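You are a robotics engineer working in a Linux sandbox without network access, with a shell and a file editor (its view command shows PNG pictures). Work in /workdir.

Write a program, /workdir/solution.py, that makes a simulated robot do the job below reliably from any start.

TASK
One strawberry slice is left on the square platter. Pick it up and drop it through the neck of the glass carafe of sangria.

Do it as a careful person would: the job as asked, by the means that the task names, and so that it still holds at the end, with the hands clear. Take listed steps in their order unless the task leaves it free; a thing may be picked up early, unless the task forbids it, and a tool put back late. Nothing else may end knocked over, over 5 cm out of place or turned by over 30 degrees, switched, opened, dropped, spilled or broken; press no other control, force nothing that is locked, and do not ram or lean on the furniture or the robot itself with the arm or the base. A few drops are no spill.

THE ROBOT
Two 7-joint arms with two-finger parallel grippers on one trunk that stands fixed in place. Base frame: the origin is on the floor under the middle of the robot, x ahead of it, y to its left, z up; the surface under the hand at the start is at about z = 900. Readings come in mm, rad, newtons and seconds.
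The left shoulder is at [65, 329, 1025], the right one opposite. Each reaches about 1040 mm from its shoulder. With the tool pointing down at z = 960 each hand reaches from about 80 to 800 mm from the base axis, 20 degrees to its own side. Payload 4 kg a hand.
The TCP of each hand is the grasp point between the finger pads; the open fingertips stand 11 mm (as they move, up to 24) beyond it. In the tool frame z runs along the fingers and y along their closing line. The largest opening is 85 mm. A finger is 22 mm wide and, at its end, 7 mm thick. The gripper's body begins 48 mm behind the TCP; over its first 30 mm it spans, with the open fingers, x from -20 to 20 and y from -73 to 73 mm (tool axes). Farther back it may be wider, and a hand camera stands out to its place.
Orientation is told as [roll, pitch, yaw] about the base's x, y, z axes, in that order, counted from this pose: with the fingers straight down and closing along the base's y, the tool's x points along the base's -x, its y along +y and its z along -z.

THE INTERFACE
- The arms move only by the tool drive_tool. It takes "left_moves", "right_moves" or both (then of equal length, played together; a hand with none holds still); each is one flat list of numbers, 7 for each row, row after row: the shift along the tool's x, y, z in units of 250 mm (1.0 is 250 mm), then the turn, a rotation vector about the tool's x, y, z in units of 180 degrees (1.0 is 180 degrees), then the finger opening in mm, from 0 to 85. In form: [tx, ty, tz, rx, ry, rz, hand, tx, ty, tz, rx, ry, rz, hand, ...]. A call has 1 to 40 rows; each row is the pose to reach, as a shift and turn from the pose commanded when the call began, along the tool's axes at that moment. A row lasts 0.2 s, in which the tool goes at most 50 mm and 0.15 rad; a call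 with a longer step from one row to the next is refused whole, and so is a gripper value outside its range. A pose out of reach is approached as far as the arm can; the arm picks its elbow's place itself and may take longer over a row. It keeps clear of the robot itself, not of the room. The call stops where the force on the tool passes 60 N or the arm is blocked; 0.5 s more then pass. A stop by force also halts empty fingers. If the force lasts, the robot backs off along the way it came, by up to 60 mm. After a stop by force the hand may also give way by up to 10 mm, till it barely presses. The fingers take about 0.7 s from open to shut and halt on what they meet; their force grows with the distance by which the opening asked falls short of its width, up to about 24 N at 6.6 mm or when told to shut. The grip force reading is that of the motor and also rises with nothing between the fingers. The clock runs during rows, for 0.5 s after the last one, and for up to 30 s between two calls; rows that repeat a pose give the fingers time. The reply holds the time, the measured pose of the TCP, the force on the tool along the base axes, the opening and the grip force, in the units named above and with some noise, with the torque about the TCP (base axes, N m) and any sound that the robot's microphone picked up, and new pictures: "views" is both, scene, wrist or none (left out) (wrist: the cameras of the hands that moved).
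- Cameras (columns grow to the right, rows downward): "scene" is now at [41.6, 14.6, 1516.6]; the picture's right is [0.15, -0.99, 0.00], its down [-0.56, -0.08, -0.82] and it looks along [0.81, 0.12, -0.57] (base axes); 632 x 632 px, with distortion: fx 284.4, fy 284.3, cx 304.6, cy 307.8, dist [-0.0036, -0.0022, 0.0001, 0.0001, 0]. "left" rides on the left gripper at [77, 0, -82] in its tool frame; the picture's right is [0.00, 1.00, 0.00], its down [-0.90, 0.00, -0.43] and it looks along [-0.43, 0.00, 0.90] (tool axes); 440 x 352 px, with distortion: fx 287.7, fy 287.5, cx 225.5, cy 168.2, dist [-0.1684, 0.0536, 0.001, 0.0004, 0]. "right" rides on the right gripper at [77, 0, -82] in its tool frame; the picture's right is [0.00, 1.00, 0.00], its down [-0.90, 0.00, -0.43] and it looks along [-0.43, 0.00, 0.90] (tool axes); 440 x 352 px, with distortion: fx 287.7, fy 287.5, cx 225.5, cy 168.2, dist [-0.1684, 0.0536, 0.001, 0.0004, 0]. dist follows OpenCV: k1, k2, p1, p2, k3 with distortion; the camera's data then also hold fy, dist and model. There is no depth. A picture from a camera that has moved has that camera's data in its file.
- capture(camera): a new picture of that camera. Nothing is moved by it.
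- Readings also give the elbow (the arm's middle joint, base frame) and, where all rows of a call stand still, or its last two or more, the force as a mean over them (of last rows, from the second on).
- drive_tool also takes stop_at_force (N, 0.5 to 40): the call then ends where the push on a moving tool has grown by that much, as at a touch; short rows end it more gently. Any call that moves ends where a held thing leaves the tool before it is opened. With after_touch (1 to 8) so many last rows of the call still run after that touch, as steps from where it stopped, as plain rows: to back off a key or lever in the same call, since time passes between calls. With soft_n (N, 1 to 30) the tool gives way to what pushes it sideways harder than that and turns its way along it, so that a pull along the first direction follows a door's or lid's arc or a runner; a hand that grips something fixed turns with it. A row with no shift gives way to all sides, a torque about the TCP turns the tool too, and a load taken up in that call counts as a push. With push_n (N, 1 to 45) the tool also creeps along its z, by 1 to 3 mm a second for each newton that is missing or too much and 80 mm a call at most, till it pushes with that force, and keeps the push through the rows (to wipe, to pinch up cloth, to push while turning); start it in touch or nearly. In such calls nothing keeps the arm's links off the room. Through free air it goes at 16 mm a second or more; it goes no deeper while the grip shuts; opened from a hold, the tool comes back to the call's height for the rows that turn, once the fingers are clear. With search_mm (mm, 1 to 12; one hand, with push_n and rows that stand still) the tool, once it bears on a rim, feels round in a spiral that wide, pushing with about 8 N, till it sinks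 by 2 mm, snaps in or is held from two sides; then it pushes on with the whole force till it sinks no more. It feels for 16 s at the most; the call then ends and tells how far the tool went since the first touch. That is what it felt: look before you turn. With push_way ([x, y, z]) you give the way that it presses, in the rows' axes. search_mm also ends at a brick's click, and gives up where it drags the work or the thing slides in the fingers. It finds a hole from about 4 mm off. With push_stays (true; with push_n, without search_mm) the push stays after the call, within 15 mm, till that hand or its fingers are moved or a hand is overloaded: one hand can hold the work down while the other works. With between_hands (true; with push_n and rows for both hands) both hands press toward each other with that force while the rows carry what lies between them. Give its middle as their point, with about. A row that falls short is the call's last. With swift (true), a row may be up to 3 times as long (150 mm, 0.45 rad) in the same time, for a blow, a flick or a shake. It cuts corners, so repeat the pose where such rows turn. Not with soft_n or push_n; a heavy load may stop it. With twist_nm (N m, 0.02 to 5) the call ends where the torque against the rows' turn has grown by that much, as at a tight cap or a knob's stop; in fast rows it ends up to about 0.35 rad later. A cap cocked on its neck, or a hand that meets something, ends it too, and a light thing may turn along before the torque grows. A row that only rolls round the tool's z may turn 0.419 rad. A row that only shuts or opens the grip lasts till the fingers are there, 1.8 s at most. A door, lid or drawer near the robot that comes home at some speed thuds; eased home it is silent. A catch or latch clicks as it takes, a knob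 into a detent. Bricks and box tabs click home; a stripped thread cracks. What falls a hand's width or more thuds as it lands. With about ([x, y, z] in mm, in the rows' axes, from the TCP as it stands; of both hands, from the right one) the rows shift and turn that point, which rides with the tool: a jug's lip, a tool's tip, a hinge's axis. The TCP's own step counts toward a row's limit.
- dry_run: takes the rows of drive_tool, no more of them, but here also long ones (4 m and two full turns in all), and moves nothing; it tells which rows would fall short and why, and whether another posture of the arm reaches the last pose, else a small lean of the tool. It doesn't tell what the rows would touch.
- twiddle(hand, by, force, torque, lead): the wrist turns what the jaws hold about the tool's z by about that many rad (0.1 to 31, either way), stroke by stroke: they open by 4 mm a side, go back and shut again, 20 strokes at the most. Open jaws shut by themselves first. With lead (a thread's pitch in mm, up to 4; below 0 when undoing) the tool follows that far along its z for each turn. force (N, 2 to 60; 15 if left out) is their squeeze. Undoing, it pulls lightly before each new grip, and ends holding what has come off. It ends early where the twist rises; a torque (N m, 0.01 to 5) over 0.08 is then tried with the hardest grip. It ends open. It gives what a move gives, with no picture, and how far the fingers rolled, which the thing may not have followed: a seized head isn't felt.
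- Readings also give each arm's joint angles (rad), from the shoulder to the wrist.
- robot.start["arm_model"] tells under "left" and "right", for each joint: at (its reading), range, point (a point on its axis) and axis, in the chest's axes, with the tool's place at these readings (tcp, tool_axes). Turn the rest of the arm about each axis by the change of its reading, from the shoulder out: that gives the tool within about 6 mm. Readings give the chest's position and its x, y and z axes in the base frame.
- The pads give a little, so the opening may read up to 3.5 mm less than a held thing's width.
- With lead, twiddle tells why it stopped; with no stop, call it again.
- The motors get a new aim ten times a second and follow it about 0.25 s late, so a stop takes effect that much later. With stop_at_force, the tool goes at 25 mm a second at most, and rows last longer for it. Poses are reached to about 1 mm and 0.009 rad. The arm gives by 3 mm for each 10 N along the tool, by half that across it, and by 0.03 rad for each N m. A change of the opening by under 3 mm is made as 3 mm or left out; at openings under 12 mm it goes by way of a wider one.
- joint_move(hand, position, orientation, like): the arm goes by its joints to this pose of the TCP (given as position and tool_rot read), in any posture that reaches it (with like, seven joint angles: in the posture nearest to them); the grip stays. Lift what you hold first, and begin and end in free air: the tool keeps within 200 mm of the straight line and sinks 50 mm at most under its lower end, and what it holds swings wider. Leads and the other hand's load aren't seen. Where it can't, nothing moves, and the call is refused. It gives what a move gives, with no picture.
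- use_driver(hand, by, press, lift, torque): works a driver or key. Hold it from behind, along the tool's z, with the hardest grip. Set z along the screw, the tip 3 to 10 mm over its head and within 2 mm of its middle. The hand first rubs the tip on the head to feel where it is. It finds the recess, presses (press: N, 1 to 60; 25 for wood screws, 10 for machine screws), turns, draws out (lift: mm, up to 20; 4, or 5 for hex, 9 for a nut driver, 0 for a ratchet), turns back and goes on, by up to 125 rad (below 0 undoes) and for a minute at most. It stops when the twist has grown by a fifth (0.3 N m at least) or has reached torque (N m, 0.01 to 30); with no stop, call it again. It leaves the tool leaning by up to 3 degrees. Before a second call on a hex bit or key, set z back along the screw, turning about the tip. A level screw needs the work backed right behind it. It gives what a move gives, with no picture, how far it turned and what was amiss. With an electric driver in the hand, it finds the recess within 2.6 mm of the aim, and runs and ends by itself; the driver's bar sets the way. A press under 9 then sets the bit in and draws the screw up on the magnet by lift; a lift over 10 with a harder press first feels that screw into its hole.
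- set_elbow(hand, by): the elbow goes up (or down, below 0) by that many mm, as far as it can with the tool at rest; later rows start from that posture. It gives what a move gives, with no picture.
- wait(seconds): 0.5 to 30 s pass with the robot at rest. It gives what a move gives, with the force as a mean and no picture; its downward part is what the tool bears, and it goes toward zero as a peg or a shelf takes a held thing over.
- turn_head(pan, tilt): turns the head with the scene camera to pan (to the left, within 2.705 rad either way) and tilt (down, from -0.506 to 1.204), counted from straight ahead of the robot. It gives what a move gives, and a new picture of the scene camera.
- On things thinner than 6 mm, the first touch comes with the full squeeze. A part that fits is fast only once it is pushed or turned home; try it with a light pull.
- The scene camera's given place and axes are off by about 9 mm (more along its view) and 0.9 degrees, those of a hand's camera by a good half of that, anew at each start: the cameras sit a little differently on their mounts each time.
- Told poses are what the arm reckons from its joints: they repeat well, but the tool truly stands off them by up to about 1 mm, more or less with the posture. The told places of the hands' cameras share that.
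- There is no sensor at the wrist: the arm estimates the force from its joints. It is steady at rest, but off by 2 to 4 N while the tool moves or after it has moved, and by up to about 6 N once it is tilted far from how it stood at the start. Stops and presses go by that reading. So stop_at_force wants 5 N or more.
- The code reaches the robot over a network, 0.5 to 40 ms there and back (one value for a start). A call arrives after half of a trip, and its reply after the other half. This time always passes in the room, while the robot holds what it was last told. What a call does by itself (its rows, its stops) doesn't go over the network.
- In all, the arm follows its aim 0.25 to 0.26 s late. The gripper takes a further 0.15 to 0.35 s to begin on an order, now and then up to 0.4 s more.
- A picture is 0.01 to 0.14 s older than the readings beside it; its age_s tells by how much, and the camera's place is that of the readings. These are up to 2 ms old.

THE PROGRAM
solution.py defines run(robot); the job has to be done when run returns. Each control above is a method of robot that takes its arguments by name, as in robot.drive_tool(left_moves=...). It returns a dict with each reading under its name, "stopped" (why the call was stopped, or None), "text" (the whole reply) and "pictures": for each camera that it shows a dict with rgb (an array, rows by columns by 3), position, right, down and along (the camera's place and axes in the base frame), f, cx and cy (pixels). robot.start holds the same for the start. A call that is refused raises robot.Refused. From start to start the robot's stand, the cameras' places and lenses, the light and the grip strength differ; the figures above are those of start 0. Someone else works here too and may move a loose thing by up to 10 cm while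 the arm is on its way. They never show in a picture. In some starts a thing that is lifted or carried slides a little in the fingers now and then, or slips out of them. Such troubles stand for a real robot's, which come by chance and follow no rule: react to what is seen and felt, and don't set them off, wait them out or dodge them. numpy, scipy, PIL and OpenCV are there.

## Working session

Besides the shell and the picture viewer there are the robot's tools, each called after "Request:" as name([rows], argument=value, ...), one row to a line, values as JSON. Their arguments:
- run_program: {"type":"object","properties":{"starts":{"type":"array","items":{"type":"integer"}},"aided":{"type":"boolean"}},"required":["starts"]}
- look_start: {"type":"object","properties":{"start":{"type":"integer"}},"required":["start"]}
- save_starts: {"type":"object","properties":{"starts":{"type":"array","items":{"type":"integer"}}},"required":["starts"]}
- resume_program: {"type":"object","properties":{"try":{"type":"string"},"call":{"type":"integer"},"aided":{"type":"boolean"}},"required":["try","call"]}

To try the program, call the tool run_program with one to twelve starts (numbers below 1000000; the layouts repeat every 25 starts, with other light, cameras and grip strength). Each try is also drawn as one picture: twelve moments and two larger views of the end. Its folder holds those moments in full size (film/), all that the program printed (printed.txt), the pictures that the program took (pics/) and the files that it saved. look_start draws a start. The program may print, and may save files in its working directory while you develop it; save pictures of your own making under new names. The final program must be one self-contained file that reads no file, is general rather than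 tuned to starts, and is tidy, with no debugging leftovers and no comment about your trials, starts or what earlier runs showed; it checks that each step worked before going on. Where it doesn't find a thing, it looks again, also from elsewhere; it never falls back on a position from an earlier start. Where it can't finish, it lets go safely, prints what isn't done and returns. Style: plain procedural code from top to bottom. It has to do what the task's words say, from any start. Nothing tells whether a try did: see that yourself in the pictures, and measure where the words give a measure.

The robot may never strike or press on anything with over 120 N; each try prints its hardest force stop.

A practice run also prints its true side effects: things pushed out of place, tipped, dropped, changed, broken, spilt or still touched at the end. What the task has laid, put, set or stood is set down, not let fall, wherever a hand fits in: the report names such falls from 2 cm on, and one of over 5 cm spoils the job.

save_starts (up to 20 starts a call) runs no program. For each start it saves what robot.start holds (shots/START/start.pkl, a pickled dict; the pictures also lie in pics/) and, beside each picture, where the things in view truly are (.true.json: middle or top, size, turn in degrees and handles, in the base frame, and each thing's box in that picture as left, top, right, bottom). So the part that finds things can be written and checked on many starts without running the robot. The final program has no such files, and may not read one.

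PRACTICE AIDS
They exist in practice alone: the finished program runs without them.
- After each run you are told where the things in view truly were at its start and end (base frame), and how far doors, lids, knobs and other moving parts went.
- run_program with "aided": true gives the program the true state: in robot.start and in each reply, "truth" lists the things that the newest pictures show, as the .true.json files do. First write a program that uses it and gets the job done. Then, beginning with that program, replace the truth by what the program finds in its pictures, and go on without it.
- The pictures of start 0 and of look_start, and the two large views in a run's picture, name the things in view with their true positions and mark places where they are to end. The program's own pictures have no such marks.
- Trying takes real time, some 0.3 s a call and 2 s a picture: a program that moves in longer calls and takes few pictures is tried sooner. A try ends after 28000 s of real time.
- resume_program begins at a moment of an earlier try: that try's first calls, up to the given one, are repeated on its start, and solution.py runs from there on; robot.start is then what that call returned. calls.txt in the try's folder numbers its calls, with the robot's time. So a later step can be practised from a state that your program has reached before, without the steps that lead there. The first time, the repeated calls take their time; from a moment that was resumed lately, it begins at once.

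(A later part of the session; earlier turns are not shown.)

Request:
run_program(starts=[33,34,35,36,37,38,40,41], aided=true)

```text
start 33: the program ran to its end; ended at 146 s after 118 calls; force stops 0; side effects: none; picture: runs/028_start33/film.png
truly, at the start (base frame, mm): strawberry slice middle [420.0, -2.0, 911.0], turned -90.0 degrees; sangria carafe middle [660.0, 0.0, 1009.0], turned -90.0 degrees; red wine bottle middle [604.0, 320.0, 1049.0], turned -102.0 degrees; brandy cap middle [725.0, -274.0, 1126.0], turned -137.0 degrees; brandy bottle middle [725.0, -274.0, 1017.0], turned -137.0 degrees; wooden spoon middle [552.0, 600.0, 908.0], turned 92.0 degrees; square platter middle [420.0, 0.0, 914.0], turned -90.0 degrees
truly, at the end (base frame, mm): strawberry slice middle [696.0, 17.0, 1026.0], turned -136.0 degrees; sangria carafe middle [660.0, 0.0, 1009.0], turned -90.0 degrees; strawberry slice middle [665.0, -7.0, 1036.0], turned 118.0 degrees; orange slice middle [659.0, 10.0, 1029.0], turned -52.0 degrees; red wine bottle middle [604.0, 320.0, 1049.0], turned -102.0 degrees; brandy cap middle [725.0, -274.0, 1126.0], turned -137.0 degrees; square platter middle [420.0, 0.0, 914.0], turned -90.0 degrees; brandy bottle middle [725.0, -274.0, 1017.0], turned -137.0 degrees; wooden spoon middle [552.0, 600.0, 908.0], turned 92.0 degrees
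truly, parts that move: serving drawer slides from 0 (shut) to 400 (open) mm: 0 at the start, 0 to 0 on the way, 0 at the end
mode A -70.0 70.0
Done: the slice is in the carafe.

start 34: the program ran to its end; ended at 124 s after 107 calls; force stops 0; side effects: none; picture: runs/028_start34/film.png
truly, at the start (base frame, mm): strawberry slice middle [420.0, 48.0, 911.0], turned -90.0 degrees; sangria carafe middle [660.0, 50.0, 1009.0], turned -90.0 degrees; red wine bottle middle [604.0, 370.0, 1049.0], turned -102.0 degrees; square platter middle [420.0, 50.0, 914.0], turned -90.0 degrees; brandy cap middle [725.0, -224.0, 1126.0], turned -137.0 degrees; brandy bottle middle [725.0, -224.0, 1017.0], turned -137.0 degrees; wooden spoon middle [552.0, 650.0, 908.0], turned 92.0 degrees; serving drawer middle [476.0, 115.0, 761.0], slid to 0.0 (shut 0.0, open 400.0)
truly, at the end (base frame, mm): strawberry slice middle [689.0, 82.0, 1021.0], turned 163.0 degrees; sangria carafe middle [660.0, 50.0, 1009.0], turned -90.0 degrees; strawberry slice middle [665.0, 43.0, 1036.0], turned 118.0 degrees; orange slice middle [659.0, 60.0, 1029.0], turned -52.0 degrees; red wine bottle middle [604.0, 370.0, 1049.0], turned -102.0 degrees; brandy cap middle [725.0, -224.0, 1126.0], turned -137.0 degrees; square platter middle [420.0, 50.0, 914.0], turned -90.0 degrees; brandy bottle middle [725.0, -224.0, 1017.0], turned -137.0 degrees; wooden spoon middle [552.0, 650.0, 908.0], turned 92.0 degrees; serving drawer middle [476.0, 115.0, 761.0], slid to 0.0 (shut 0.0, open 400.0)
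truly, parts that move: serving drawer slides from 0 (shut) to 400 (open) mm: 0 at the start, 0 to 0 on the way, 0 at the end
mode B 20.0 -25.0
Done: the slice is in the carafe.

start 35: the program ran to its end; ended at 142 s after 121 calls; force stops 0; side effects: none; picture: runs/028_start35/film.png
truly, at the start (base frame, mm): strawberry slice middle [420.0, -52.0, 911.0], turned -90.0 degrees; sangria carafe middle [660.0, -50.0, 1009.0], turned -90.0 degrees; red wine bottle middle [604.0, 270.0, 1049.0], turned -102.0 degrees; brandy cap middle [725.0, -324.0, 1126.0], turned -137.0 degrees; square platter middle [420.0, -50.0, 914.0], turned -90.0 degrees; wooden spoon middle [552.0, 550.0, 908.0], turned 92.0 degrees; brandy bottle middle [725.0, -324.0, 1017.0], turned -137.0 degrees; apple wedge middle [700.0, 510.0, 911.0], turned 0.0 degrees; orange slice middle [664.0, 567.0, 909.0], turned 75.0 degrees; garnish dish middle [700.0, 550.0, 916.0], turned -90.0 degrees
truly, at the end (base frame, mm): strawberry slice middle [664.0, -44.0, 1050.0], turned -156.0 degrees; sangria carafe middle [660.0, -50.0, 1009.0], turned -90.0 degrees; strawberry slice middle [656.0, -48.0, 1043.0], turned 28.0 degrees; strawberry slice middle [665.0, -56.0, 1036.0], turned 118.0 degrees; orange slice middle [658.0, -40.0, 1028.0], turned -52.0 degrees; red wine bottle middle [604.0, 270.0, 1049.0], turned -102.0 degrees; brandy cap middle [725.0, -324.0, 1126.0], turned -137.0 degrees; square platter middle [420.0, -50.0, 914.0], turned -90.0 degrees; brandy bottle middle [725.0, -324.0, 1017.0], turned -137.0 degrees; wooden spoon middle [552.0, 550.0, 908.0], turned 92.0 degrees; apple wedge middle [700.0, 510.0, 911.0], turned 0.0 degrees; orange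 slice middle [664.0, 567.0, 909.0], turned 75.0 degrees; garnish dish middle [700.0, 550.0, 916.0], turned -90.0 degrees; serving drawer middle [476.0, 15.0, 761.0], slid to 0.0 (shut 0.0, open 400.0)
truly, parts that move: serving drawer slides from 0 (shut) to 400 (open) mm: 0 at the start, 0 to 0 on the way, 0 at the end
mode B -60.0 60.0
Done: the slice is in the carafe.

start 36: the program ran to its end; ended at 139 s after 118 calls; force stops 0; side effects: none; picture: runs/028_start36/film.png
truly, at the start (base frame, mm): strawberry slice middle [420.0, -2.0, 911.0], turned -90.0 degrees; sangria carafe middle [660.0, 0.0, 1009.0], turned -90.0 degrees; red wine bottle middle [604.0, 320.0, 1049.0], turned -102.0 degrees; brandy cap middle [725.0, -274.0, 1126.0], turned -137.0 degrees; brandy bottle middle [725.0, -274.0, 1017.0], turned -137.0 degrees; wooden spoon middle [552.0, 600.0, 908.0], turned 92.0 degrees; square platter middle [420.0, 0.0, 914.0], turned -90.0 degrees
truly, at the end (base frame, mm): strawberry slice middle [689.0, 38.0, 1021.0], turned 137.0 degrees; sangria carafe middle [660.0, 0.0, 1009.0], turned -90.0 degrees; strawberry slice middle [665.0, -7.0, 1036.0], turned 118.0 degrees; orange slice middle [659.0, 10.0, 1029.0], turned -52.0 degrees; red wine bottle middle [604.0, 320.0, 1049.0], turned -102.0 degrees; brandy cap middle [725.0, -274.0, 1126.0], turned -137.0 degrees; square platter middle [420.0, 0.0, 914.0], turned -90.0 degrees; brandy bottle middle [725.0, -274.0, 1017.0], turned -137.0 degrees; wooden spoon middle [552.0, 600.0, 908.0], turned 92.0 degrees
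truly, parts that move: serving drawer slides from 0 (shut) to 400 (open) mm: 0 at the start, 0 to 0 on the way, 0 at the end; corkscrew worm turns from 0 (shut) to 90 (open) degrees: -0 at the start, -0 to -0 on the way, -0 at the end; corkscrew lever turns from 0 (shut) to 130 (open) degrees: 0 at the start, 0 to 0 on the way, 0 at the end
mode C 70.0 70.0
Done: the slice is in the carafe.

start 37: the program ran to its end; ended at 129 s after 112 calls; force stops 0; side effects: none; picture: runs/028_start37/film.png
truly, at the start (base frame, mm): strawberry slice middle [420.0, 48.0, 911.0], turned -90.0 degrees; sangria carafe middle [660.0, 50.0, 1009.0], turned -90.0 degrees; red wine bottle middle [604.0, 370.0, 1049.0], turned -102.0 degrees; square platter middle [420.0, 50.0, 914.0], turned -90.0 degrees; brandy cap middle [725.0, -224.0, 1126.0], turned -137.0 degrees; brandy bottle middle [725.0, -224.0, 1017.0], turned -137.0 degrees; wooden spoon middle [552.0, 650.0, 908.0], turned 92.0 degrees; serving drawer middle [476.0, 115.0, 761.0], slid to 0.0 (shut 0.0, open 400.0)
truly, at the end (base frame, mm): strawberry slice middle [696.0, 69.0, 1026.0], turned -152.0 degrees; sangria carafe middle [660.0, 50.0, 1009.0], turned -90.0 degrees; strawberry slice middle [665.0, 43.0, 1036.0], turned 117.0 degrees; orange slice middle [659.0, 60.0, 1029.0], turned -52.0 degrees; red wine bottle middle [604.0, 370.0, 1049.0], turned -102.0 degrees; brandy cap middle [725.0, -224.0, 1126.0], turned -137.0 degrees; square platter middle [420.0, 50.0, 914.0], turned -90.0 degrees; brandy bottle middle [725.0, -224.0, 1017.0], turned -137.0 degrees; wooden spoon middle [552.0, 650.0, 908.0], turned 92.0 degrees; serving drawer middle [476.0, 115.0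, 761.0], slid to 0.0 (shut 0.0, open 400.0)
truly, parts that move: serving drawer slides from 0 (shut) to 400 (open) mm: 0 at the start, 0 to 0 on the way, 0 at the end
mode D -30.0 40.0
Done: the slice is in the carafe.

start 38: the program ran to its end; ended at 126 s after 107 calls; force stops 0; side effects: none; picture: runs/028_start38/film.png
truly, at the start (base frame, mm): strawberry slice middle [420.0, -52.0, 911.0], turned -90.0 degrees; sangria carafe middle [660.0, -50.0, 1009.0], turned -90.0 degrees; red wine bottle middle [604.0, 270.0, 1049.0], turned -102.0 degrees; brandy cap middle [725.0, -324.0, 1126.0], turned -137.0 degrees; square platter middle [420.0, -50.0, 914.0], turned -90.0 degrees; wooden spoon middle [552.0, 550.0, 908.0], turned 92.0 degrees; brandy bottle middle [725.0, -324.0, 1017.0], turned -137.0 degrees; apple wedge middle [700.0, 510.0, 911.0], turned 0.0 degrees; orange slice middle [664.0, 567.0, 909.0], turned 75.0 degrees; garnish dish middle [700.0, 550.0, 916.0], turned -90.0 degrees
truly, at the end (base frame, mm): strawberry slice middle [664.0, -45.0, 1050.0], turned -160.0 degrees; sangria carafe middle [660.0, -50.0, 1009.0], turned -90.0 degrees; strawberry slice middle [655.0, -47.0, 1043.0], turned 29.0 degrees; strawberry slice middle [665.0, -56.0, 1036.0], turned 118.0 degrees; orange slice middle [659.0, -40.0, 1029.0], turned -52.0 degrees; strawberry slice middle [662.0, -15.0, 1021.0], turned -87.0 degrees; red wine bottle middle [604.0, 270.0, 1049.0], turned -102.0 degrees; brandy cap middle [725.0, -324.0, 1126.0], turned -137.0 degrees; square platter middle [420.0, -50.0, 914.0], turned -90.0 degrees; brandy bottle middle [725.0, -324.0, 1017.0], turned -137.0 degrees; wooden spoon middle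 [552.0, 550.0, 908.0], turned 92.0 degrees; apple wedge middle [700.0, 510.0, 911.0], turned 0.0 degrees; orange slice middle [664.0, 567.0, 909.0], turned 75.0 degrees; garnish dish middle [700.0, 550.0, 916.0], turned -90.0 degrees
truly, parts that move: serving drawer slides from 0 (shut) to 400 (open) mm: 0 at the start, 0 to 0 on the way, 0 at the end
mode D 60.0 -60.0
Done: the slice is in the carafe.

start 40: the program ran to its end; ended at 142 s after 123 calls; force stops 0; side effects: none; picture: runs/028_start40/film.png
truly, at the start (base frame, mm): strawberry slice middle [420.0, 48.0, 911.0], turned -90.0 degrees; sangria carafe middle [660.0, 50.0, 1009.0], turned -90.0 degrees; red wine bottle middle [604.0, 370.0, 1049.0], turned -102.0 degrees; square platter middle [420.0, 50.0, 914.0], turned -90.0 degrees; brandy cap middle [725.0, -224.0, 1126.0], turned -137.0 degrees; brandy bottle middle [725.0, -224.0, 1017.0], turned -137.0 degrees; wooden spoon middle [552.0, 650.0, 908.0], turned 92.0 degrees; serving drawer middle [476.0, 115.0, 761.0], slid to 0.0 (shut 0.0, open 400.0)
truly, at the end (base frame, mm): strawberry slice middle [685.0, 80.0, 1024.0], turned -153.0 degrees; sangria carafe middle [660.0, 50.0, 1009.0], turned -90.0 degrees; strawberry slice middle [665.0, 43.0, 1036.0], turned 117.0 degrees; orange slice middle [659.0, 60.0, 1029.0], turned -52.0 degrees; red wine bottle middle [604.0, 370.0, 1049.0], turned -102.0 degrees; brandy cap middle [725.0, -224.0, 1126.0], turned -137.0 degrees; square platter middle [420.0, 50.0, 914.0], turned -90.0 degrees; brandy bottle middle [725.0, -224.0, 1017.0], turned -137.0 degrees; wooden spoon middle [552.0, 650.0, 908.0], turned 92.0 degrees; serving drawer middle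 [476.0, 115.0, 761.0], slid to 0.0 (shut 0.0, open 400.0)
truly, parts that move: serving drawer slides from 0 (shut) to 400 (open) mm: 0 at the start, 0 to 0 on the way, 0 at the end
mode E 0.0 0.0
Done: the slice is in the carafe.

start 41: the program ran to its end; ended at 148 s after 129 calls; force stops 0; side effects: none; picture: runs/028_start41/film.png
truly, at the start (base frame, mm): strawberry slice middle [420.0, -52.0, 911.0], turned -90.0 degrees; sangria carafe middle [660.0, -50.0, 1009.0], turned -90.0 degrees; red wine bottle middle [604.0, 270.0, 1049.0], turned -102.0 degrees; brandy cap middle [725.0, -324.0, 1126.0], turned -137.0 degrees; square platter middle [420.0, -50.0, 914.0], turned -90.0 degrees; wooden spoon middle [552.0, 550.0, 908.0], turned 92.0 degrees; brandy bottle middle [725.0, -324.0, 1017.0], turned -137.0 degrees; apple wedge middle [700.0, 510.0, 911.0], turned 0.0 degrees; orange slice middle [664.0, 567.0, 909.0], turned 75.0 degrees; garnish dish middle [700.0, 550.0, 916.0], turned -90.0 degrees
truly, at the end (base frame, mm): strawberry slice middle [419.0, -52.0, 911.0], turned -89.0 degrees; sangria carafe middle [660.0, -50.0, 1009.0], turned -90.0 degrees; square platter middle [420.0, -50.0, 914.0], turned -90.0 degrees; serving drawer middle [476.0, 15.0, 761.0], slid to 0.0 (shut 0.0, open 400.0); red wine bottle middle [604.0, 270.0, 1049.0], turned -102.0 degrees; wooden spoon middle [552.0, 550.0, 908.0], turned 92.0 degrees; brandy bottle middle [725.0, -324.0, 1017.0], turned -137.0 degrees; apple wedge middle [700.0, 510.0, 911.0], turned 0.0 degrees; brandy cap middle [725.0, -324.0, 1126.0], turned -137.0 degrees; orange slice middle [664.0, 567.0, 909.0], turned 75.0 degrees; garnish dish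 middle [700.0, 550.0, 916.0], turned -90.0 degrees
truly, parts that move: serving drawer slides from 0 (shut) to 400 (open) mm: 0 at the start, 0 to 0 on the way, 0 at the end
mode F 0.0 0.0
Not done: the slice was not seen to go into the carafe, as the carafe's mouth is not to be seen.
```

```bash
cd /workdir && cp main.py solution.py && cmp main.py solution.py && grep -n "open(\|truth\|pickle\|import " solution.py; python3 -c "
import ast,re
s=open('solution.py').read(); t=ast.parse(s)
names=[n.name for n in t.body if isinstance(n,ast.FunctionDef)]
for n in t.body:
    if isinstance(n,ast.Assign):
        names+= [x.id for tg in n.targets for x in ast.walk(tg) if isinstance(x,ast.Name)]
print('unused:',[n for n in names if len(re.findall(r'\b'+n+r'\b',s))<2])
"; md5sum solution.py
```

```text
5:import cv2
6:import numpy as np
7:from scipy.ndimage import map_coordinates
8:from scipy.spatial.transform import Rotation
unused: ['run']
7319f9ec68e284cb13965c9c32eb88ef  solution.py
```

Request:
run_program(starts=[200,201,202,203,204,205,206,207,208,209,210,211])

```text
start 200: the program ran to its end; ended at 124 s after 107 calls; force stops 0; side effects: none; picture: runs/029_start200/film.png
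truly, at the start (base frame, mm): strawberry slice middle [420.0, 48.0, 911.0], turned -90.0 degrees; sangria carafe middle [660.0, 50.0, 1009.0], turned -90.0 degrees; red wine bottle middle [604.0, 370.0, 1049.0], turned -102.0 degrees; square platter middle [420.0, 50.0, 914.0], turned -90.0 degrees; brandy cap middle [725.0, -224.0, 1126.0], turned -137.0 degrees; brandy bottle middle [725.0, -224.0, 1017.0], turned -137.0 degrees; wooden spoon middle [552.0, 650.0, 908.0], turned 92.0 degrees; serving drawer middle [476.0, 115.0, 761.0], slid to 0.0 (shut 0.0, open 400.0)
truly, at the end (base frame, mm): strawberry slice middle [664.0, 53.0, 1050.0], turned -149.0 degrees; sangria carafe middle [660.0, 50.0, 1009.0], turned -90.0 degrees; strawberry slice middle [656.0, 51.0, 1043.0], turned 29.0 degrees; strawberry slice middle [665.0, 43.0, 1036.0], turned 117.0 degrees; orange slice middle [658.0, 60.0, 1028.0], turned -52.0 degrees; red wine bottle middle [604.0, 370.0, 1049.0], turned -102.0 degrees; brandy cap middle [725.0, -224.0, 1126.0], turned -137.0 degrees; square platter middle [420.0, 50.0, 914.0], turned -90.0 degrees; brandy bottle middle [725.0, -224.0, 1017.0], turned -137.0 degrees; wooden spoon middle [552.0, 650.0, 908.0], turned 92.0 degrees; serving drawer middle [476.0, 115.0, 761.0], slid to 0.0 (shut 0.0, open 400.0)
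truly, parts that move: serving drawer slides from 0 (shut) to 400 (open) mm: 0 at the start, 0 to 0 on the way, 0 at the end
Done: the slice is in the carafe.

start 201: the program ran to its end; ended at 133 s after 107 calls; force stops 0; side effects: none; picture: runs/029_start201/film.png
truly, at the start (base frame, mm): strawberry slice middle [420.0, -52.0, 911.0], turned -90.0 degrees; sangria carafe middle [660.0, -50.0, 1009.0], turned -90.0 degrees; red wine bottle middle [604.0, 270.0, 1049.0], turned -102.0 degrees; brandy cap middle [725.0, -324.0, 1126.0], turned -137.0 degrees; square platter middle [420.0, -50.0, 914.0], turned -90.0 degrees; wooden spoon middle [552.0, 550.0, 908.0], turned 92.0 degrees; brandy bottle middle [725.0, -324.0, 1017.0], turned -137.0 degrees; apple wedge middle [700.0, 510.0, 911.0], turned 0.0 degrees; orange slice middle [664.0, 567.0, 909.0], turned 75.0 degrees; garnish dish middle [700.0, 550.0, 916.0], turned -90.0 degrees
truly, at the end (base frame, mm): strawberry slice middle [662.0, -43.0, 1050.0], turned -154.0 degrees; sangria carafe middle [660.0, -50.0, 1009.0], turned -90.0 degrees; strawberry slice middle [656.0, -48.0, 1043.0], turned 27.0 degrees; strawberry slice middle [665.0, -56.0, 1036.0], turned 118.0 degrees; orange slice middle [658.0, -40.0, 1029.0], turned -52.0 degrees; apple wedge middle [693.0, -38.0, 1012.0], turned 46.0 degrees; red wine bottle middle [604.0, 270.0, 1049.0], turned -102.0 degrees; brandy cap middle [725.0, -324.0, 1126.0], turned -137.0 degrees; square platter middle [420.0, -50.0, 914.0], turned -90.0 degrees; brandy bottle middle [725.0, -324.0, 1017.0], turned -137.0 degrees; wooden spoon middle [552.0, 550.0, 908.0], turned 92.0 degrees; apple wedge middle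 [700.0, 510.0, 911.0], turned 0.0 degrees; orange slice middle [664.0, 567.0, 909.0], turned 75.0 degrees; garnish dish middle [700.0, 550.0, 916.0], turned -90.0 degrees; serving drawer middle [476.0, 15.0, 761.0], slid to 0.0 (shut 0.0, open 400.0)
truly, parts that move: serving drawer slides from 0 (shut) to 400 (open) mm: 0 at the start, 0 to 0 on the way, 0 at the end
Done: the slice is in the carafe.

start 202: the program ran to its end; ended at 118 s after 102 calls; force stops 0; side effects: none; picture: runs/029_start202/film.png
truly, at the start (base frame, mm): strawberry slice middle [420.0, -2.0, 911.0], turned -90.0 degrees; sangria carafe middle [660.0, 0.0, 1009.0], turned -90.0 degrees; red wine bottle middle [604.0, 320.0, 1049.0], turned -102.0 degrees; brandy cap middle [725.0, -274.0, 1126.0], turned -137.0 degrees; brandy bottle middle [725.0, -274.0, 1017.0], turned -137.0 degrees; wooden spoon middle [552.0, 600.0, 908.0], turned 92.0 degrees; square platter middle [420.0, 0.0, 914.0], turned -90.0 degrees
truly, at the end (base frame, mm): strawberry slice middle [685.0, 36.0, 1025.0], turned 134.0 degrees; sangria carafe middle [660.0, 0.0, 1009.0], turned -90.0 degrees; strawberry slice middle [665.0, -7.0, 1036.0], turned 118.0 degrees; orange slice middle [659.0, 10.0, 1029.0], turned -52.0 degrees; red wine bottle middle [604.0, 320.0, 1049.0], turned -102.0 degrees; brandy cap middle [725.0, -274.0, 1126.0], turned -137.0 degrees; square platter middle [420.0, 0.0, 914.0], turned -90.0 degrees; brandy bottle middle [725.0, -274.0, 1017.0], turned -137.0 degrees; wooden spoon middle [552.0, 600.0, 908.0], turned 92.0 degrees
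truly, parts that move: serving drawer slides from 0 (shut) to 400 (open) mm: 0 at the start, 0 to 0 on the way, 0 at the end
Done: the slice is in the carafe.

start 203: the program ran to its end; ended at 118 s after 102 calls; force stops 0; side effects: none; picture: runs/029_start203/film.png
truly, at the start (base frame, mm): strawberry slice middle [420.0, 48.0, 911.0], turned -90.0 degrees; sangria carafe middle [660.0, 50.0, 1009.0], turned -90.0 degrees; red wine bottle middle [604.0, 370.0, 1049.0], turned -102.0 degrees; square platter middle [420.0, 50.0, 914.0], turned -90.0 degrees; brandy cap middle [725.0, -224.0, 1126.0], turned -137.0 degrees; brandy bottle middle [725.0, -224.0, 1017.0], turned -137.0 degrees; wooden spoon middle [552.0, 650.0, 908.0], turned 92.0 degrees; serving drawer middle [476.0, 115.0, 761.0], slid to 0.0 (shut 0.0, open 400.0)
truly, at the end (base frame, mm): strawberry slice middle [668.0, 57.0, 1050.0], turned -139.0 degrees; sangria carafe middle [660.0, 50.0, 1009.0], turned -90.0 degrees; strawberry slice middle [656.0, 51.0, 1043.0], turned 28.0 degrees; strawberry slice middle [665.0, 43.0, 1036.0], turned 117.0 degrees; orange slice middle [658.0, 60.0, 1029.0], turned -52.0 degrees; strawberry slice middle [662.0, 84.0, 1021.0], turned -87.0 degrees; apple wedge middle [693.0, 62.0, 1012.0], turned 46.0 degrees; red wine bottle middle [604.0, 370.0, 1049.0], turned -102.0 degrees; brandy cap middle [725.0, -224.0, 1126.0], turned -137.0 degrees; square platter middle [420.0, 50.0, 914.0], turned -90.0 degrees; brandy bottle middle [725.0, -224.0, 1017.0], turned -137.0 degrees; wooden spoon middle [552.0, 650.0, 908.0], turned 92.0 degrees; serving drawer middle [476.0, 115.0, 761.0], slid to 0.0 (shut 0.0,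 open 400.0)
truly, parts that move: serving drawer slides from 0 (shut) to 400 (open) mm: 0 at the start, 0 to 0 on the way, 0 at the end
Done: the slice is in the carafe.

start 204: the program ran to its end; ended at 131 s after 107 calls; force stops 0; side effects: none; picture: runs/029_start204/film.png
truly, at the start (base frame, mm): strawberry slice middle [420.0, -52.0, 911.0], turned -90.0 degrees; sangria carafe middle [660.0, -50.0, 1009.0], turned -90.0 degrees; red wine bottle middle [604.0, 270.0, 1049.0], turned -102.0 degrees; brandy cap middle [725.0, -324.0, 1126.0], turned -137.0 degrees; square platter middle [420.0, -50.0, 914.0], turned -90.0 degrees; wooden spoon middle [552.0, 550.0, 908.0], turned 92.0 degrees; brandy bottle middle [725.0, -324.0, 1017.0], turned -137.0 degrees; apple wedge middle [700.0, 510.0, 911.0], turned 0.0 degrees; orange slice middle [664.0, 567.0, 909.0], turned 75.0 degrees; garnish dish middle [700.0, 550.0, 916.0], turned -90.0 degrees
truly, at the end (base frame, mm): strawberry slice middle [666.0, -48.0, 1050.0], turned -155.0 degrees; sangria carafe middle [660.0, -50.0, 1009.0], turned -90.0 degrees; strawberry slice middle [657.0, -49.0, 1043.0], turned 28.0 degrees; strawberry slice middle [665.0, -57.0, 1036.0], turned 117.0 degrees; orange slice middle [659.0, -40.0, 1029.0], turned -52.0 degrees; strawberry slice middle [662.0, -15.0, 1021.0], turned -87.0 degrees; red wine bottle middle [604.0, 270.0, 1049.0], turned -102.0 degrees; brandy cap middle [725.0, -324.0, 1126.0], turned -137.0 degrees; square platter middle [420.0, -50.0, 914.0], turned -90.0 degrees; brandy bottle middle [725.0, -324.0, 1017.0], turned -137.0 degrees; wooden spoon middle [552.0, 550.0, 908.0], turned 92.0 degrees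; apple wedge middle [700.0, 510.0, 911.0], turned 0.0 degrees; orange slice middle [664.0, 567.0, 909.0], turned 75.0 degrees; serving drawer middle [476.0, 15.0, 761.0], slid to 0.0 (shut 0.0, open 400.0); garnish dish middle [700.0, 550.0, 916.0], turned -90.0 degrees
truly, parts that move: serving drawer slides from 0 (shut) to 400 (open) mm: 0 at the start, 0 to 0 on the way, 0 at the end
Done: the slice is in the carafe.

start 205: the program ran to its end; ended at 132 s after 107 calls; force stops 0; side effects: none; picture: runs/029_start205/film.png
truly, at the start (base frame, mm): strawberry slice middle [420.0, -2.0, 911.0], turned -90.0 degrees; sangria carafe middle [660.0, 0.0, 1009.0], turned -90.0 degrees; red wine bottle middle [604.0, 320.0, 1049.0], turned -102.0 degrees; brandy cap middle [725.0, -274.0, 1126.0], turned -137.0 degrees; brandy bottle middle [725.0, -274.0, 1017.0], turned -137.0 degrees; wooden spoon middle [552.0, 600.0, 908.0], turned 92.0 degrees; square platter middle [420.0, 0.0, 914.0], turned -90.0 degrees
truly, at the end (base frame, mm): strawberry slice middle [686.0, 30.0, 1024.0], turned -158.0 degrees; sangria carafe middle [660.0, 0.0, 1009.0], turned -90.0 degrees; strawberry slice middle [655.0, 1.0, 1043.0], turned 29.0 degrees; strawberry slice middle [664.0, -7.0, 1036.0], turned 119.0 degrees; orange slice middle [659.0, 10.0, 1029.0], turned -52.0 degrees; red wine bottle middle [604.0, 320.0, 1049.0], turned -102.0 degrees; brandy cap middle [725.0, -274.0, 1126.0], turned -137.0 degrees; square platter middle [420.0, 0.0, 914.0], turned -90.0 degrees; brandy bottle middle [725.0, -274.0, 1017.0], turned -137.0 degrees; wooden spoon middle [552.0, 600.0, 908.0], turned 92.0 degrees
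truly, parts that move: serving drawer slides from 0 (shut) to 400 (open) mm: 0 at the start, 0 to 0 on the way, 0 at the end
Done: the slice is in the carafe.

start 206: the program ran to its end; ended at 123 s after 105 calls; force stops 0; side effects: none; picture: runs/029_start206/film.png
truly, at the start (base frame, mm): strawberry slice middle [420.0, 48.0, 911.0], turned -90.0 degrees; sangria carafe middle [660.0, 50.0, 1009.0], turned -90.0 degrees; red wine bottle middle [604.0, 370.0, 1049.0], turned -102.0 degrees; square platter middle [420.0, 50.0, 914.0], turned -90.0 degrees; brandy cap middle [725.0, -224.0, 1126.0], turned -137.0 degrees; brandy bottle middle [725.0, -224.0, 1017.0], turned -137.0 degrees; wooden spoon middle [552.0, 650.0, 908.0], turned 92.0 degrees; serving drawer middle [476.0, 115.0, 761.0], slid to 0.0 (shut 0.0, open 400.0)
truly, at the end (base frame, mm): strawberry slice middle [668.0, 54.0, 1050.0], turned -139.0 degrees; sangria carafe middle [660.0, 50.0, 1009.0], turned -90.0 degrees; strawberry slice middle [657.0, 51.0, 1043.0], turned 29.0 degrees; strawberry slice middle [665.0, 43.0, 1036.0], turned 117.0 degrees; orange slice middle [659.0, 60.0, 1029.0], turned -52.0 degrees; strawberry slice middle [662.0, 84.0, 1021.0], turned -87.0 degrees; red wine bottle middle [604.0, 370.0, 1049.0], turned -102.0 degrees; brandy cap middle [725.0, -224.0, 1126.0], turned -137.0 degrees; square platter middle [420.0, 50.0, 914.0], turned -90.0 degrees; brandy bottle middle [725.0, -224.0, 1017.0], turned -137.0 degrees; wooden spoon middle [552.0, 650.0, 908.0], turned 92.0 degrees; serving drawer middle [476.0, 115.0, 761.0], slid to 0.0 (shut 0.0, open 400.0)
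truly, parts that move: serving drawer slides from 0 (shut) to 400 (open) mm: 0 at the start, 0 to 0 on the way, 0 at the end
Done: the slice is in the carafe.

start 207: the program ran to its end; ended at 124 s after 107 calls; force stops 0; side effects: none; picture: runs/029_start207/film.png
truly, at the start (base frame, mm): strawberry slice middle [420.0, -52.0, 911.0], turned -90.0 degrees; sangria carafe middle [660.0, -50.0, 1009.0], turned -90.0 degrees; red wine bottle middle [604.0, 270.0, 1049.0], turned -102.0 degrees; brandy cap middle [725.0, -324.0, 1126.0], turned -137.0 degrees; square platter middle [420.0, -50.0, 914.0], turned -90.0 degrees; wooden spoon middle [552.0, 550.0, 908.0], turned 92.0 degrees; brandy bottle middle [725.0, -324.0, 1017.0], turned -137.0 degrees; apple wedge middle [700.0, 510.0, 911.0], turned 0.0 degrees; orange slice middle [664.0, 567.0, 909.0], turned 75.0 degrees; garnish dish middle [700.0, 550.0, 916.0], turned -90.0 degrees
truly, at the end (base frame, mm): strawberry slice middle [669.0, -46.0, 1050.0], turned -154.0 degrees; sangria carafe middle [660.0, -50.0, 1009.0], turned -90.0 degrees; strawberry slice middle [656.0, -49.0, 1043.0], turned 27.0 degrees; strawberry slice middle [665.0, -57.0, 1036.0], turned 117.0 degrees; orange slice middle [659.0, -40.0, 1029.0], turned -52.0 degrees; strawberry slice middle [662.0, -15.0, 1021.0], turned -87.0 degrees; red wine bottle middle [604.0, 270.0, 1049.0], turned -102.0 degrees; brandy cap middle [725.0, -324.0, 1126.0], turned -137.0 degrees; square platter middle [420.0, -50.0, 914.0], turned -90.0 degrees; brandy bottle middle [725.0, -324.0, 1017.0], turned -137.0 degrees; wooden spoon middle [552.0, 550.0, 908.0], turned 92.0 degrees; apple wedge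 middle [700.0, 510.0, 911.0], turned 0.0 degrees; orange slice middle [664.0, 567.0, 909.0], turned 75.0 degrees; garnish dish middle [700.0, 550.0, 916.0], turned -90.0 degrees; serving drawer middle [476.0, 15.0, 761.0], slid to 0.0 (shut 0.0, open 400.0)
truly, parts that move: serving drawer slides from 0 (shut) to 400 (open) mm: 0 at the start, 0 to 0 on the way, 0 at the end
Done: the slice is in the carafe.

start 208: the program ran to its end; ended at 124 s after 107 calls; force stops 0; side effects: none; picture: runs/029_start208/film.png
truly, at the start (base frame, mm): strawberry slice middle [420.0, -2.0, 911.0], turned -90.0 degrees; sangria carafe middle [660.0, 0.0, 1009.0], turned -90.0 degrees; red wine bottle middle [604.0, 320.0, 1049.0], turned -102.0 degrees; brandy cap middle [725.0, -274.0, 1126.0], turned -137.0 degrees; brandy bottle middle [725.0, -274.0, 1017.0], turned -137.0 degrees; wooden spoon middle [552.0, 600.0, 908.0], turned 92.0 degrees; square platter middle [420.0, 0.0, 914.0], turned -90.0 degrees
truly, at the end (base frame, mm): strawberry slice middle [696.0, 19.0, 1026.0], turned -155.0 degrees; sangria carafe middle [660.0, 0.0, 1009.0], turned -90.0 degrees; strawberry slice middle [665.0, -7.0, 1036.0], turned 117.0 degrees; orange slice middle [658.0, 10.0, 1029.0], turned -52.0 degrees; red wine bottle middle [604.0, 320.0, 1049.0], turned -102.0 degrees; brandy cap middle [725.0, -274.0, 1126.0], turned -137.0 degrees; square platter middle [420.0, 0.0, 914.0], turned -90.0 degrees; brandy bottle middle [725.0, -274.0, 1017.0], turned -137.0 degrees; wooden spoon middle [552.0, 600.0, 908.0], turned 92.0 degrees
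truly, parts that move: serving drawer slides from 0 (shut) to 400 (open) mm: 0 at the start, 0 to 0 on the way, 0 at the end
Done: the slice is in the carafe.

start 209: the program ran to its end; ended at 118 s after 102 calls; force stops 0; side effects: none; picture: runs/029_start209/film.png
truly, at the start (base frame, mm): strawberry slice middle [420.0, 48.0, 911.0], turned -90.0 degrees; sangria carafe middle [660.0, 50.0, 1009.0], turned -90.0 degrees; red wine bottle middle [604.0, 370.0, 1049.0], turned -102.0 degrees; square platter middle [420.0, 50.0, 914.0], turned -90.0 degrees; brandy cap middle [725.0, -224.0, 1126.0], turned -137.0 degrees; brandy bottle middle [725.0, -224.0, 1017.0], turned -137.0 degrees; wooden spoon middle [552.0, 650.0, 908.0], turned 92.0 degrees; serving drawer middle [476.0, 115.0, 761.0], slid to 0.0 (shut 0.0, open 400.0)
truly, at the end (base frame, mm): strawberry slice middle [689.0, 78.0, 1024.0], turned -121.0 degrees; sangria carafe middle [660.0, 50.0, 1009.0], turned -90.0 degrees; strawberry slice middle [657.0, 52.0, 1043.0], turned 28.0 degrees; strawberry slice middle [665.0, 43.0, 1036.0], turned 117.0 degrees; orange slice middle [659.0, 60.0, 1029.0], turned -52.0 degrees; red wine bottle middle [604.0, 370.0, 1049.0], turned -102.0 degrees; brandy cap middle [725.0, -224.0, 1126.0], turned -137.0 degrees; square platter middle [420.0, 50.0, 914.0], turned -90.0 degrees; brandy bottle middle [725.0, -224.0, 1017.0], turned -137.0 degrees; wooden spoon middle [552.0, 650.0, 908.0], turned 92.0 degrees; serving drawer middle [476.0, 115.0, 761.0], slid to 0.0 (shut 0.0, open 400.0)
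truly, parts that move: serving drawer slides from 0 (shut) to 400 (open) mm: 0 at the start, 0 to 0 on the way, 0 at the end
Done: the slice is in the carafe.

start 210: the program ran to its end; ended at 129 s after 112 calls; force stops 0; side effects: none; picture: runs/029_start210/film.png
truly, at the start (base frame, mm): strawberry slice middle [420.0, -52.0, 911.0], turned -90.0 degrees; sangria carafe middle [660.0, -50.0, 1009.0], turned -90.0 degrees; red wine bottle middle [604.0, 270.0, 1049.0], turned -102.0 degrees; brandy cap middle [725.0, -324.0, 1126.0], turned -137.0 degrees; square platter middle [420.0, -50.0, 914.0], turned -90.0 degrees; wooden spoon middle [552.0, 550.0, 908.0], turned 92.0 degrees; brandy bottle middle [725.0, -324.0, 1017.0], turned -137.0 degrees; apple wedge middle [700.0, 510.0, 911.0], turned 0.0 degrees; orange slice middle [664.0, 567.0, 909.0], turned 75.0 degrees; garnish dish middle [700.0, 550.0, 916.0], turned -90.0 degrees
truly, at the end (base frame, mm): strawberry slice middle [668.0, -40.0, 1050.0], turned -153.0 degrees; sangria carafe middle [660.0, -50.0, 1009.0], turned -90.0 degrees; strawberry slice middle [656.0, -48.0, 1043.0], turned 27.0 degrees; strawberry slice middle [665.0, -57.0, 1036.0], turned 117.0 degrees; orange slice middle [658.0, -40.0, 1029.0], turned -52.0 degrees; apple wedge middle [693.0, -38.0, 1012.0], turned 46.0 degrees; red wine bottle middle [604.0, 270.0, 1049.0], turned -102.0 degrees; brandy cap middle [725.0, -324.0, 1126.0], turned -137.0 degrees; square platter middle [420.0, -50.0, 914.0], turned -90.0 degrees; brandy bottle middle [725.0, -324.0, 1017.0], turned -137.0 degrees; wooden spoon middle [552.0, 550.0, 908.0], turned 92.0 degrees; apple wedge middle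 [700.0, 510.0, 911.0], turned 0.0 degrees; orange slice middle [664.0, 567.0, 909.0], turned 75.0 degrees; serving drawer middle [476.0, 15.0, 761.0], slid to 0.0 (shut 0.0, open 400.0); garnish dish middle [700.0, 550.0, 916.0], turned -90.0 degrees
truly, parts that move: serving drawer slides from 0 (shut) to 400 (open) mm: 0 at the start, 0 to 0 on the way, 0 at the end
Done: the slice is in the carafe.

start 211: the program ran to its end; ended at 119 s after 102 calls; force stops 0; side effects: none; picture: runs/029_start211/film.png
truly, at the start (base frame, mm): strawberry slice middle [420.0, -2.0, 911.0], turned -90.0 degrees; sangria carafe middle [660.0, 0.0, 1009.0], turned -90.0 degrees; red wine bottle middle [604.0, 320.0, 1049.0], turned -102.0 degrees; brandy cap middle [725.0, -274.0, 1126.0], turned -137.0 degrees; brandy bottle middle [725.0, -274.0, 1017.0], turned -137.0 degrees; wooden spoon middle [552.0, 600.0, 908.0], turned 92.0 degrees; square platter middle [420.0, 0.0, 914.0], turned -90.0 degrees
truly, at the end (base frame, mm): strawberry slice middle [665.0, 4.0, 1050.0], turned -151.0 degrees; sangria carafe middle [660.0, 0.0, 1009.0], turned -90.0 degrees; strawberry slice middle [656.0, 1.0, 1043.0], turned 28.0 degrees; strawberry slice middle [665.0, -7.0, 1036.0], turned 117.0 degrees; orange slice middle [658.0, 10.0, 1029.0], turned -52.0 degrees; strawberry slice middle [662.0, 34.0, 1021.0], turned -87.0 degrees; red wine bottle middle [604.0, 320.0, 1049.0], turned -102.0 degrees; brandy cap middle [725.0, -274.0, 1126.0], turned -137.0 degrees; square platter middle [420.0, 0.0, 914.0], turned -90.0 degrees; brandy bottle middle [725.0, -274.0, 1017.0], turned -137.0 degrees; wooden spoon middle [552.0, 600.0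, 908.0], turned 92.0 degrees
truly, parts that move: serving drawer slides from 0 (shut) to 400 (open) mm: 0 at the start, 0 to 0 on the way, 0 at the end
Done: the slice is in the carafe.
```

View /workdir/runs/029_start202/film.png

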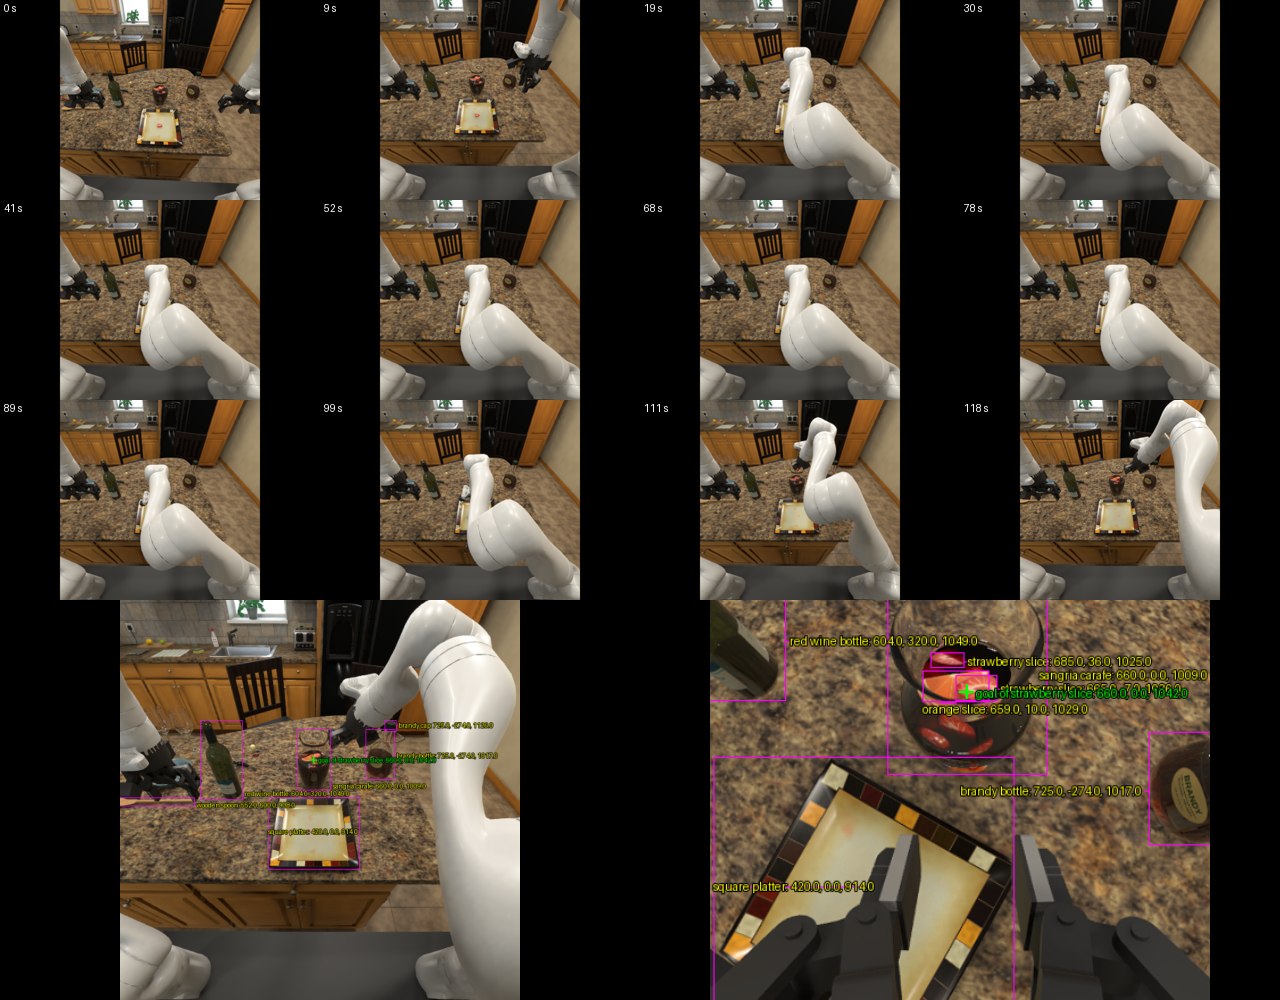

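```bash
cd /workdir && md5sum solution.py main.py && ls runs/029_start202 runs/029_start202/film && for d in runs/029_*; do echo $d $(grep -c . $d/calls.txt) $(cat $d/printed.txt); done
```

```text
7319f9ec68e284cb13965c9c32eb88ef  solution.py
7319f9ec68e284cb13965c9c32eb88ef  main.py
runs/029_start202:
calls.txt
film
film.png
pics
printed.txt
solution.py

runs/029_start202/film:
00_0s.png
01_9s.png
02_19s.png
03_30s.png
04_41s.png
05_52s.png
06_68s.png
07_78s.png
08_89s.png
09_99s.png
10_111s.png
11_118s.png
runs/029_start200 107 Done: the slice is in the carafe.
runs/029_start201 107 Done: the slice is in the carafe.
runs/029_start202 102 Done: the slice is in the carafe.
runs/029_start203 102 Done: the slice is in the carafe.
runs/029_start204 107 Done: the slice is in the carafe.
runs/029_start205 107 Done: the slice is in the carafe.
runs/029_start206 105 Done: the slice is in the carafe.
runs/029_start207 107 Done: the slice is in the carafe.
runs/029_start208 107 Done: the slice is in the carafe.
runs/029_start209 102 Done: the slice is in the carafe.
runs/029_start210 112 Done: the slice is in the carafe.
runs/029_start211 102 Done: the slice is in the carafe.
```

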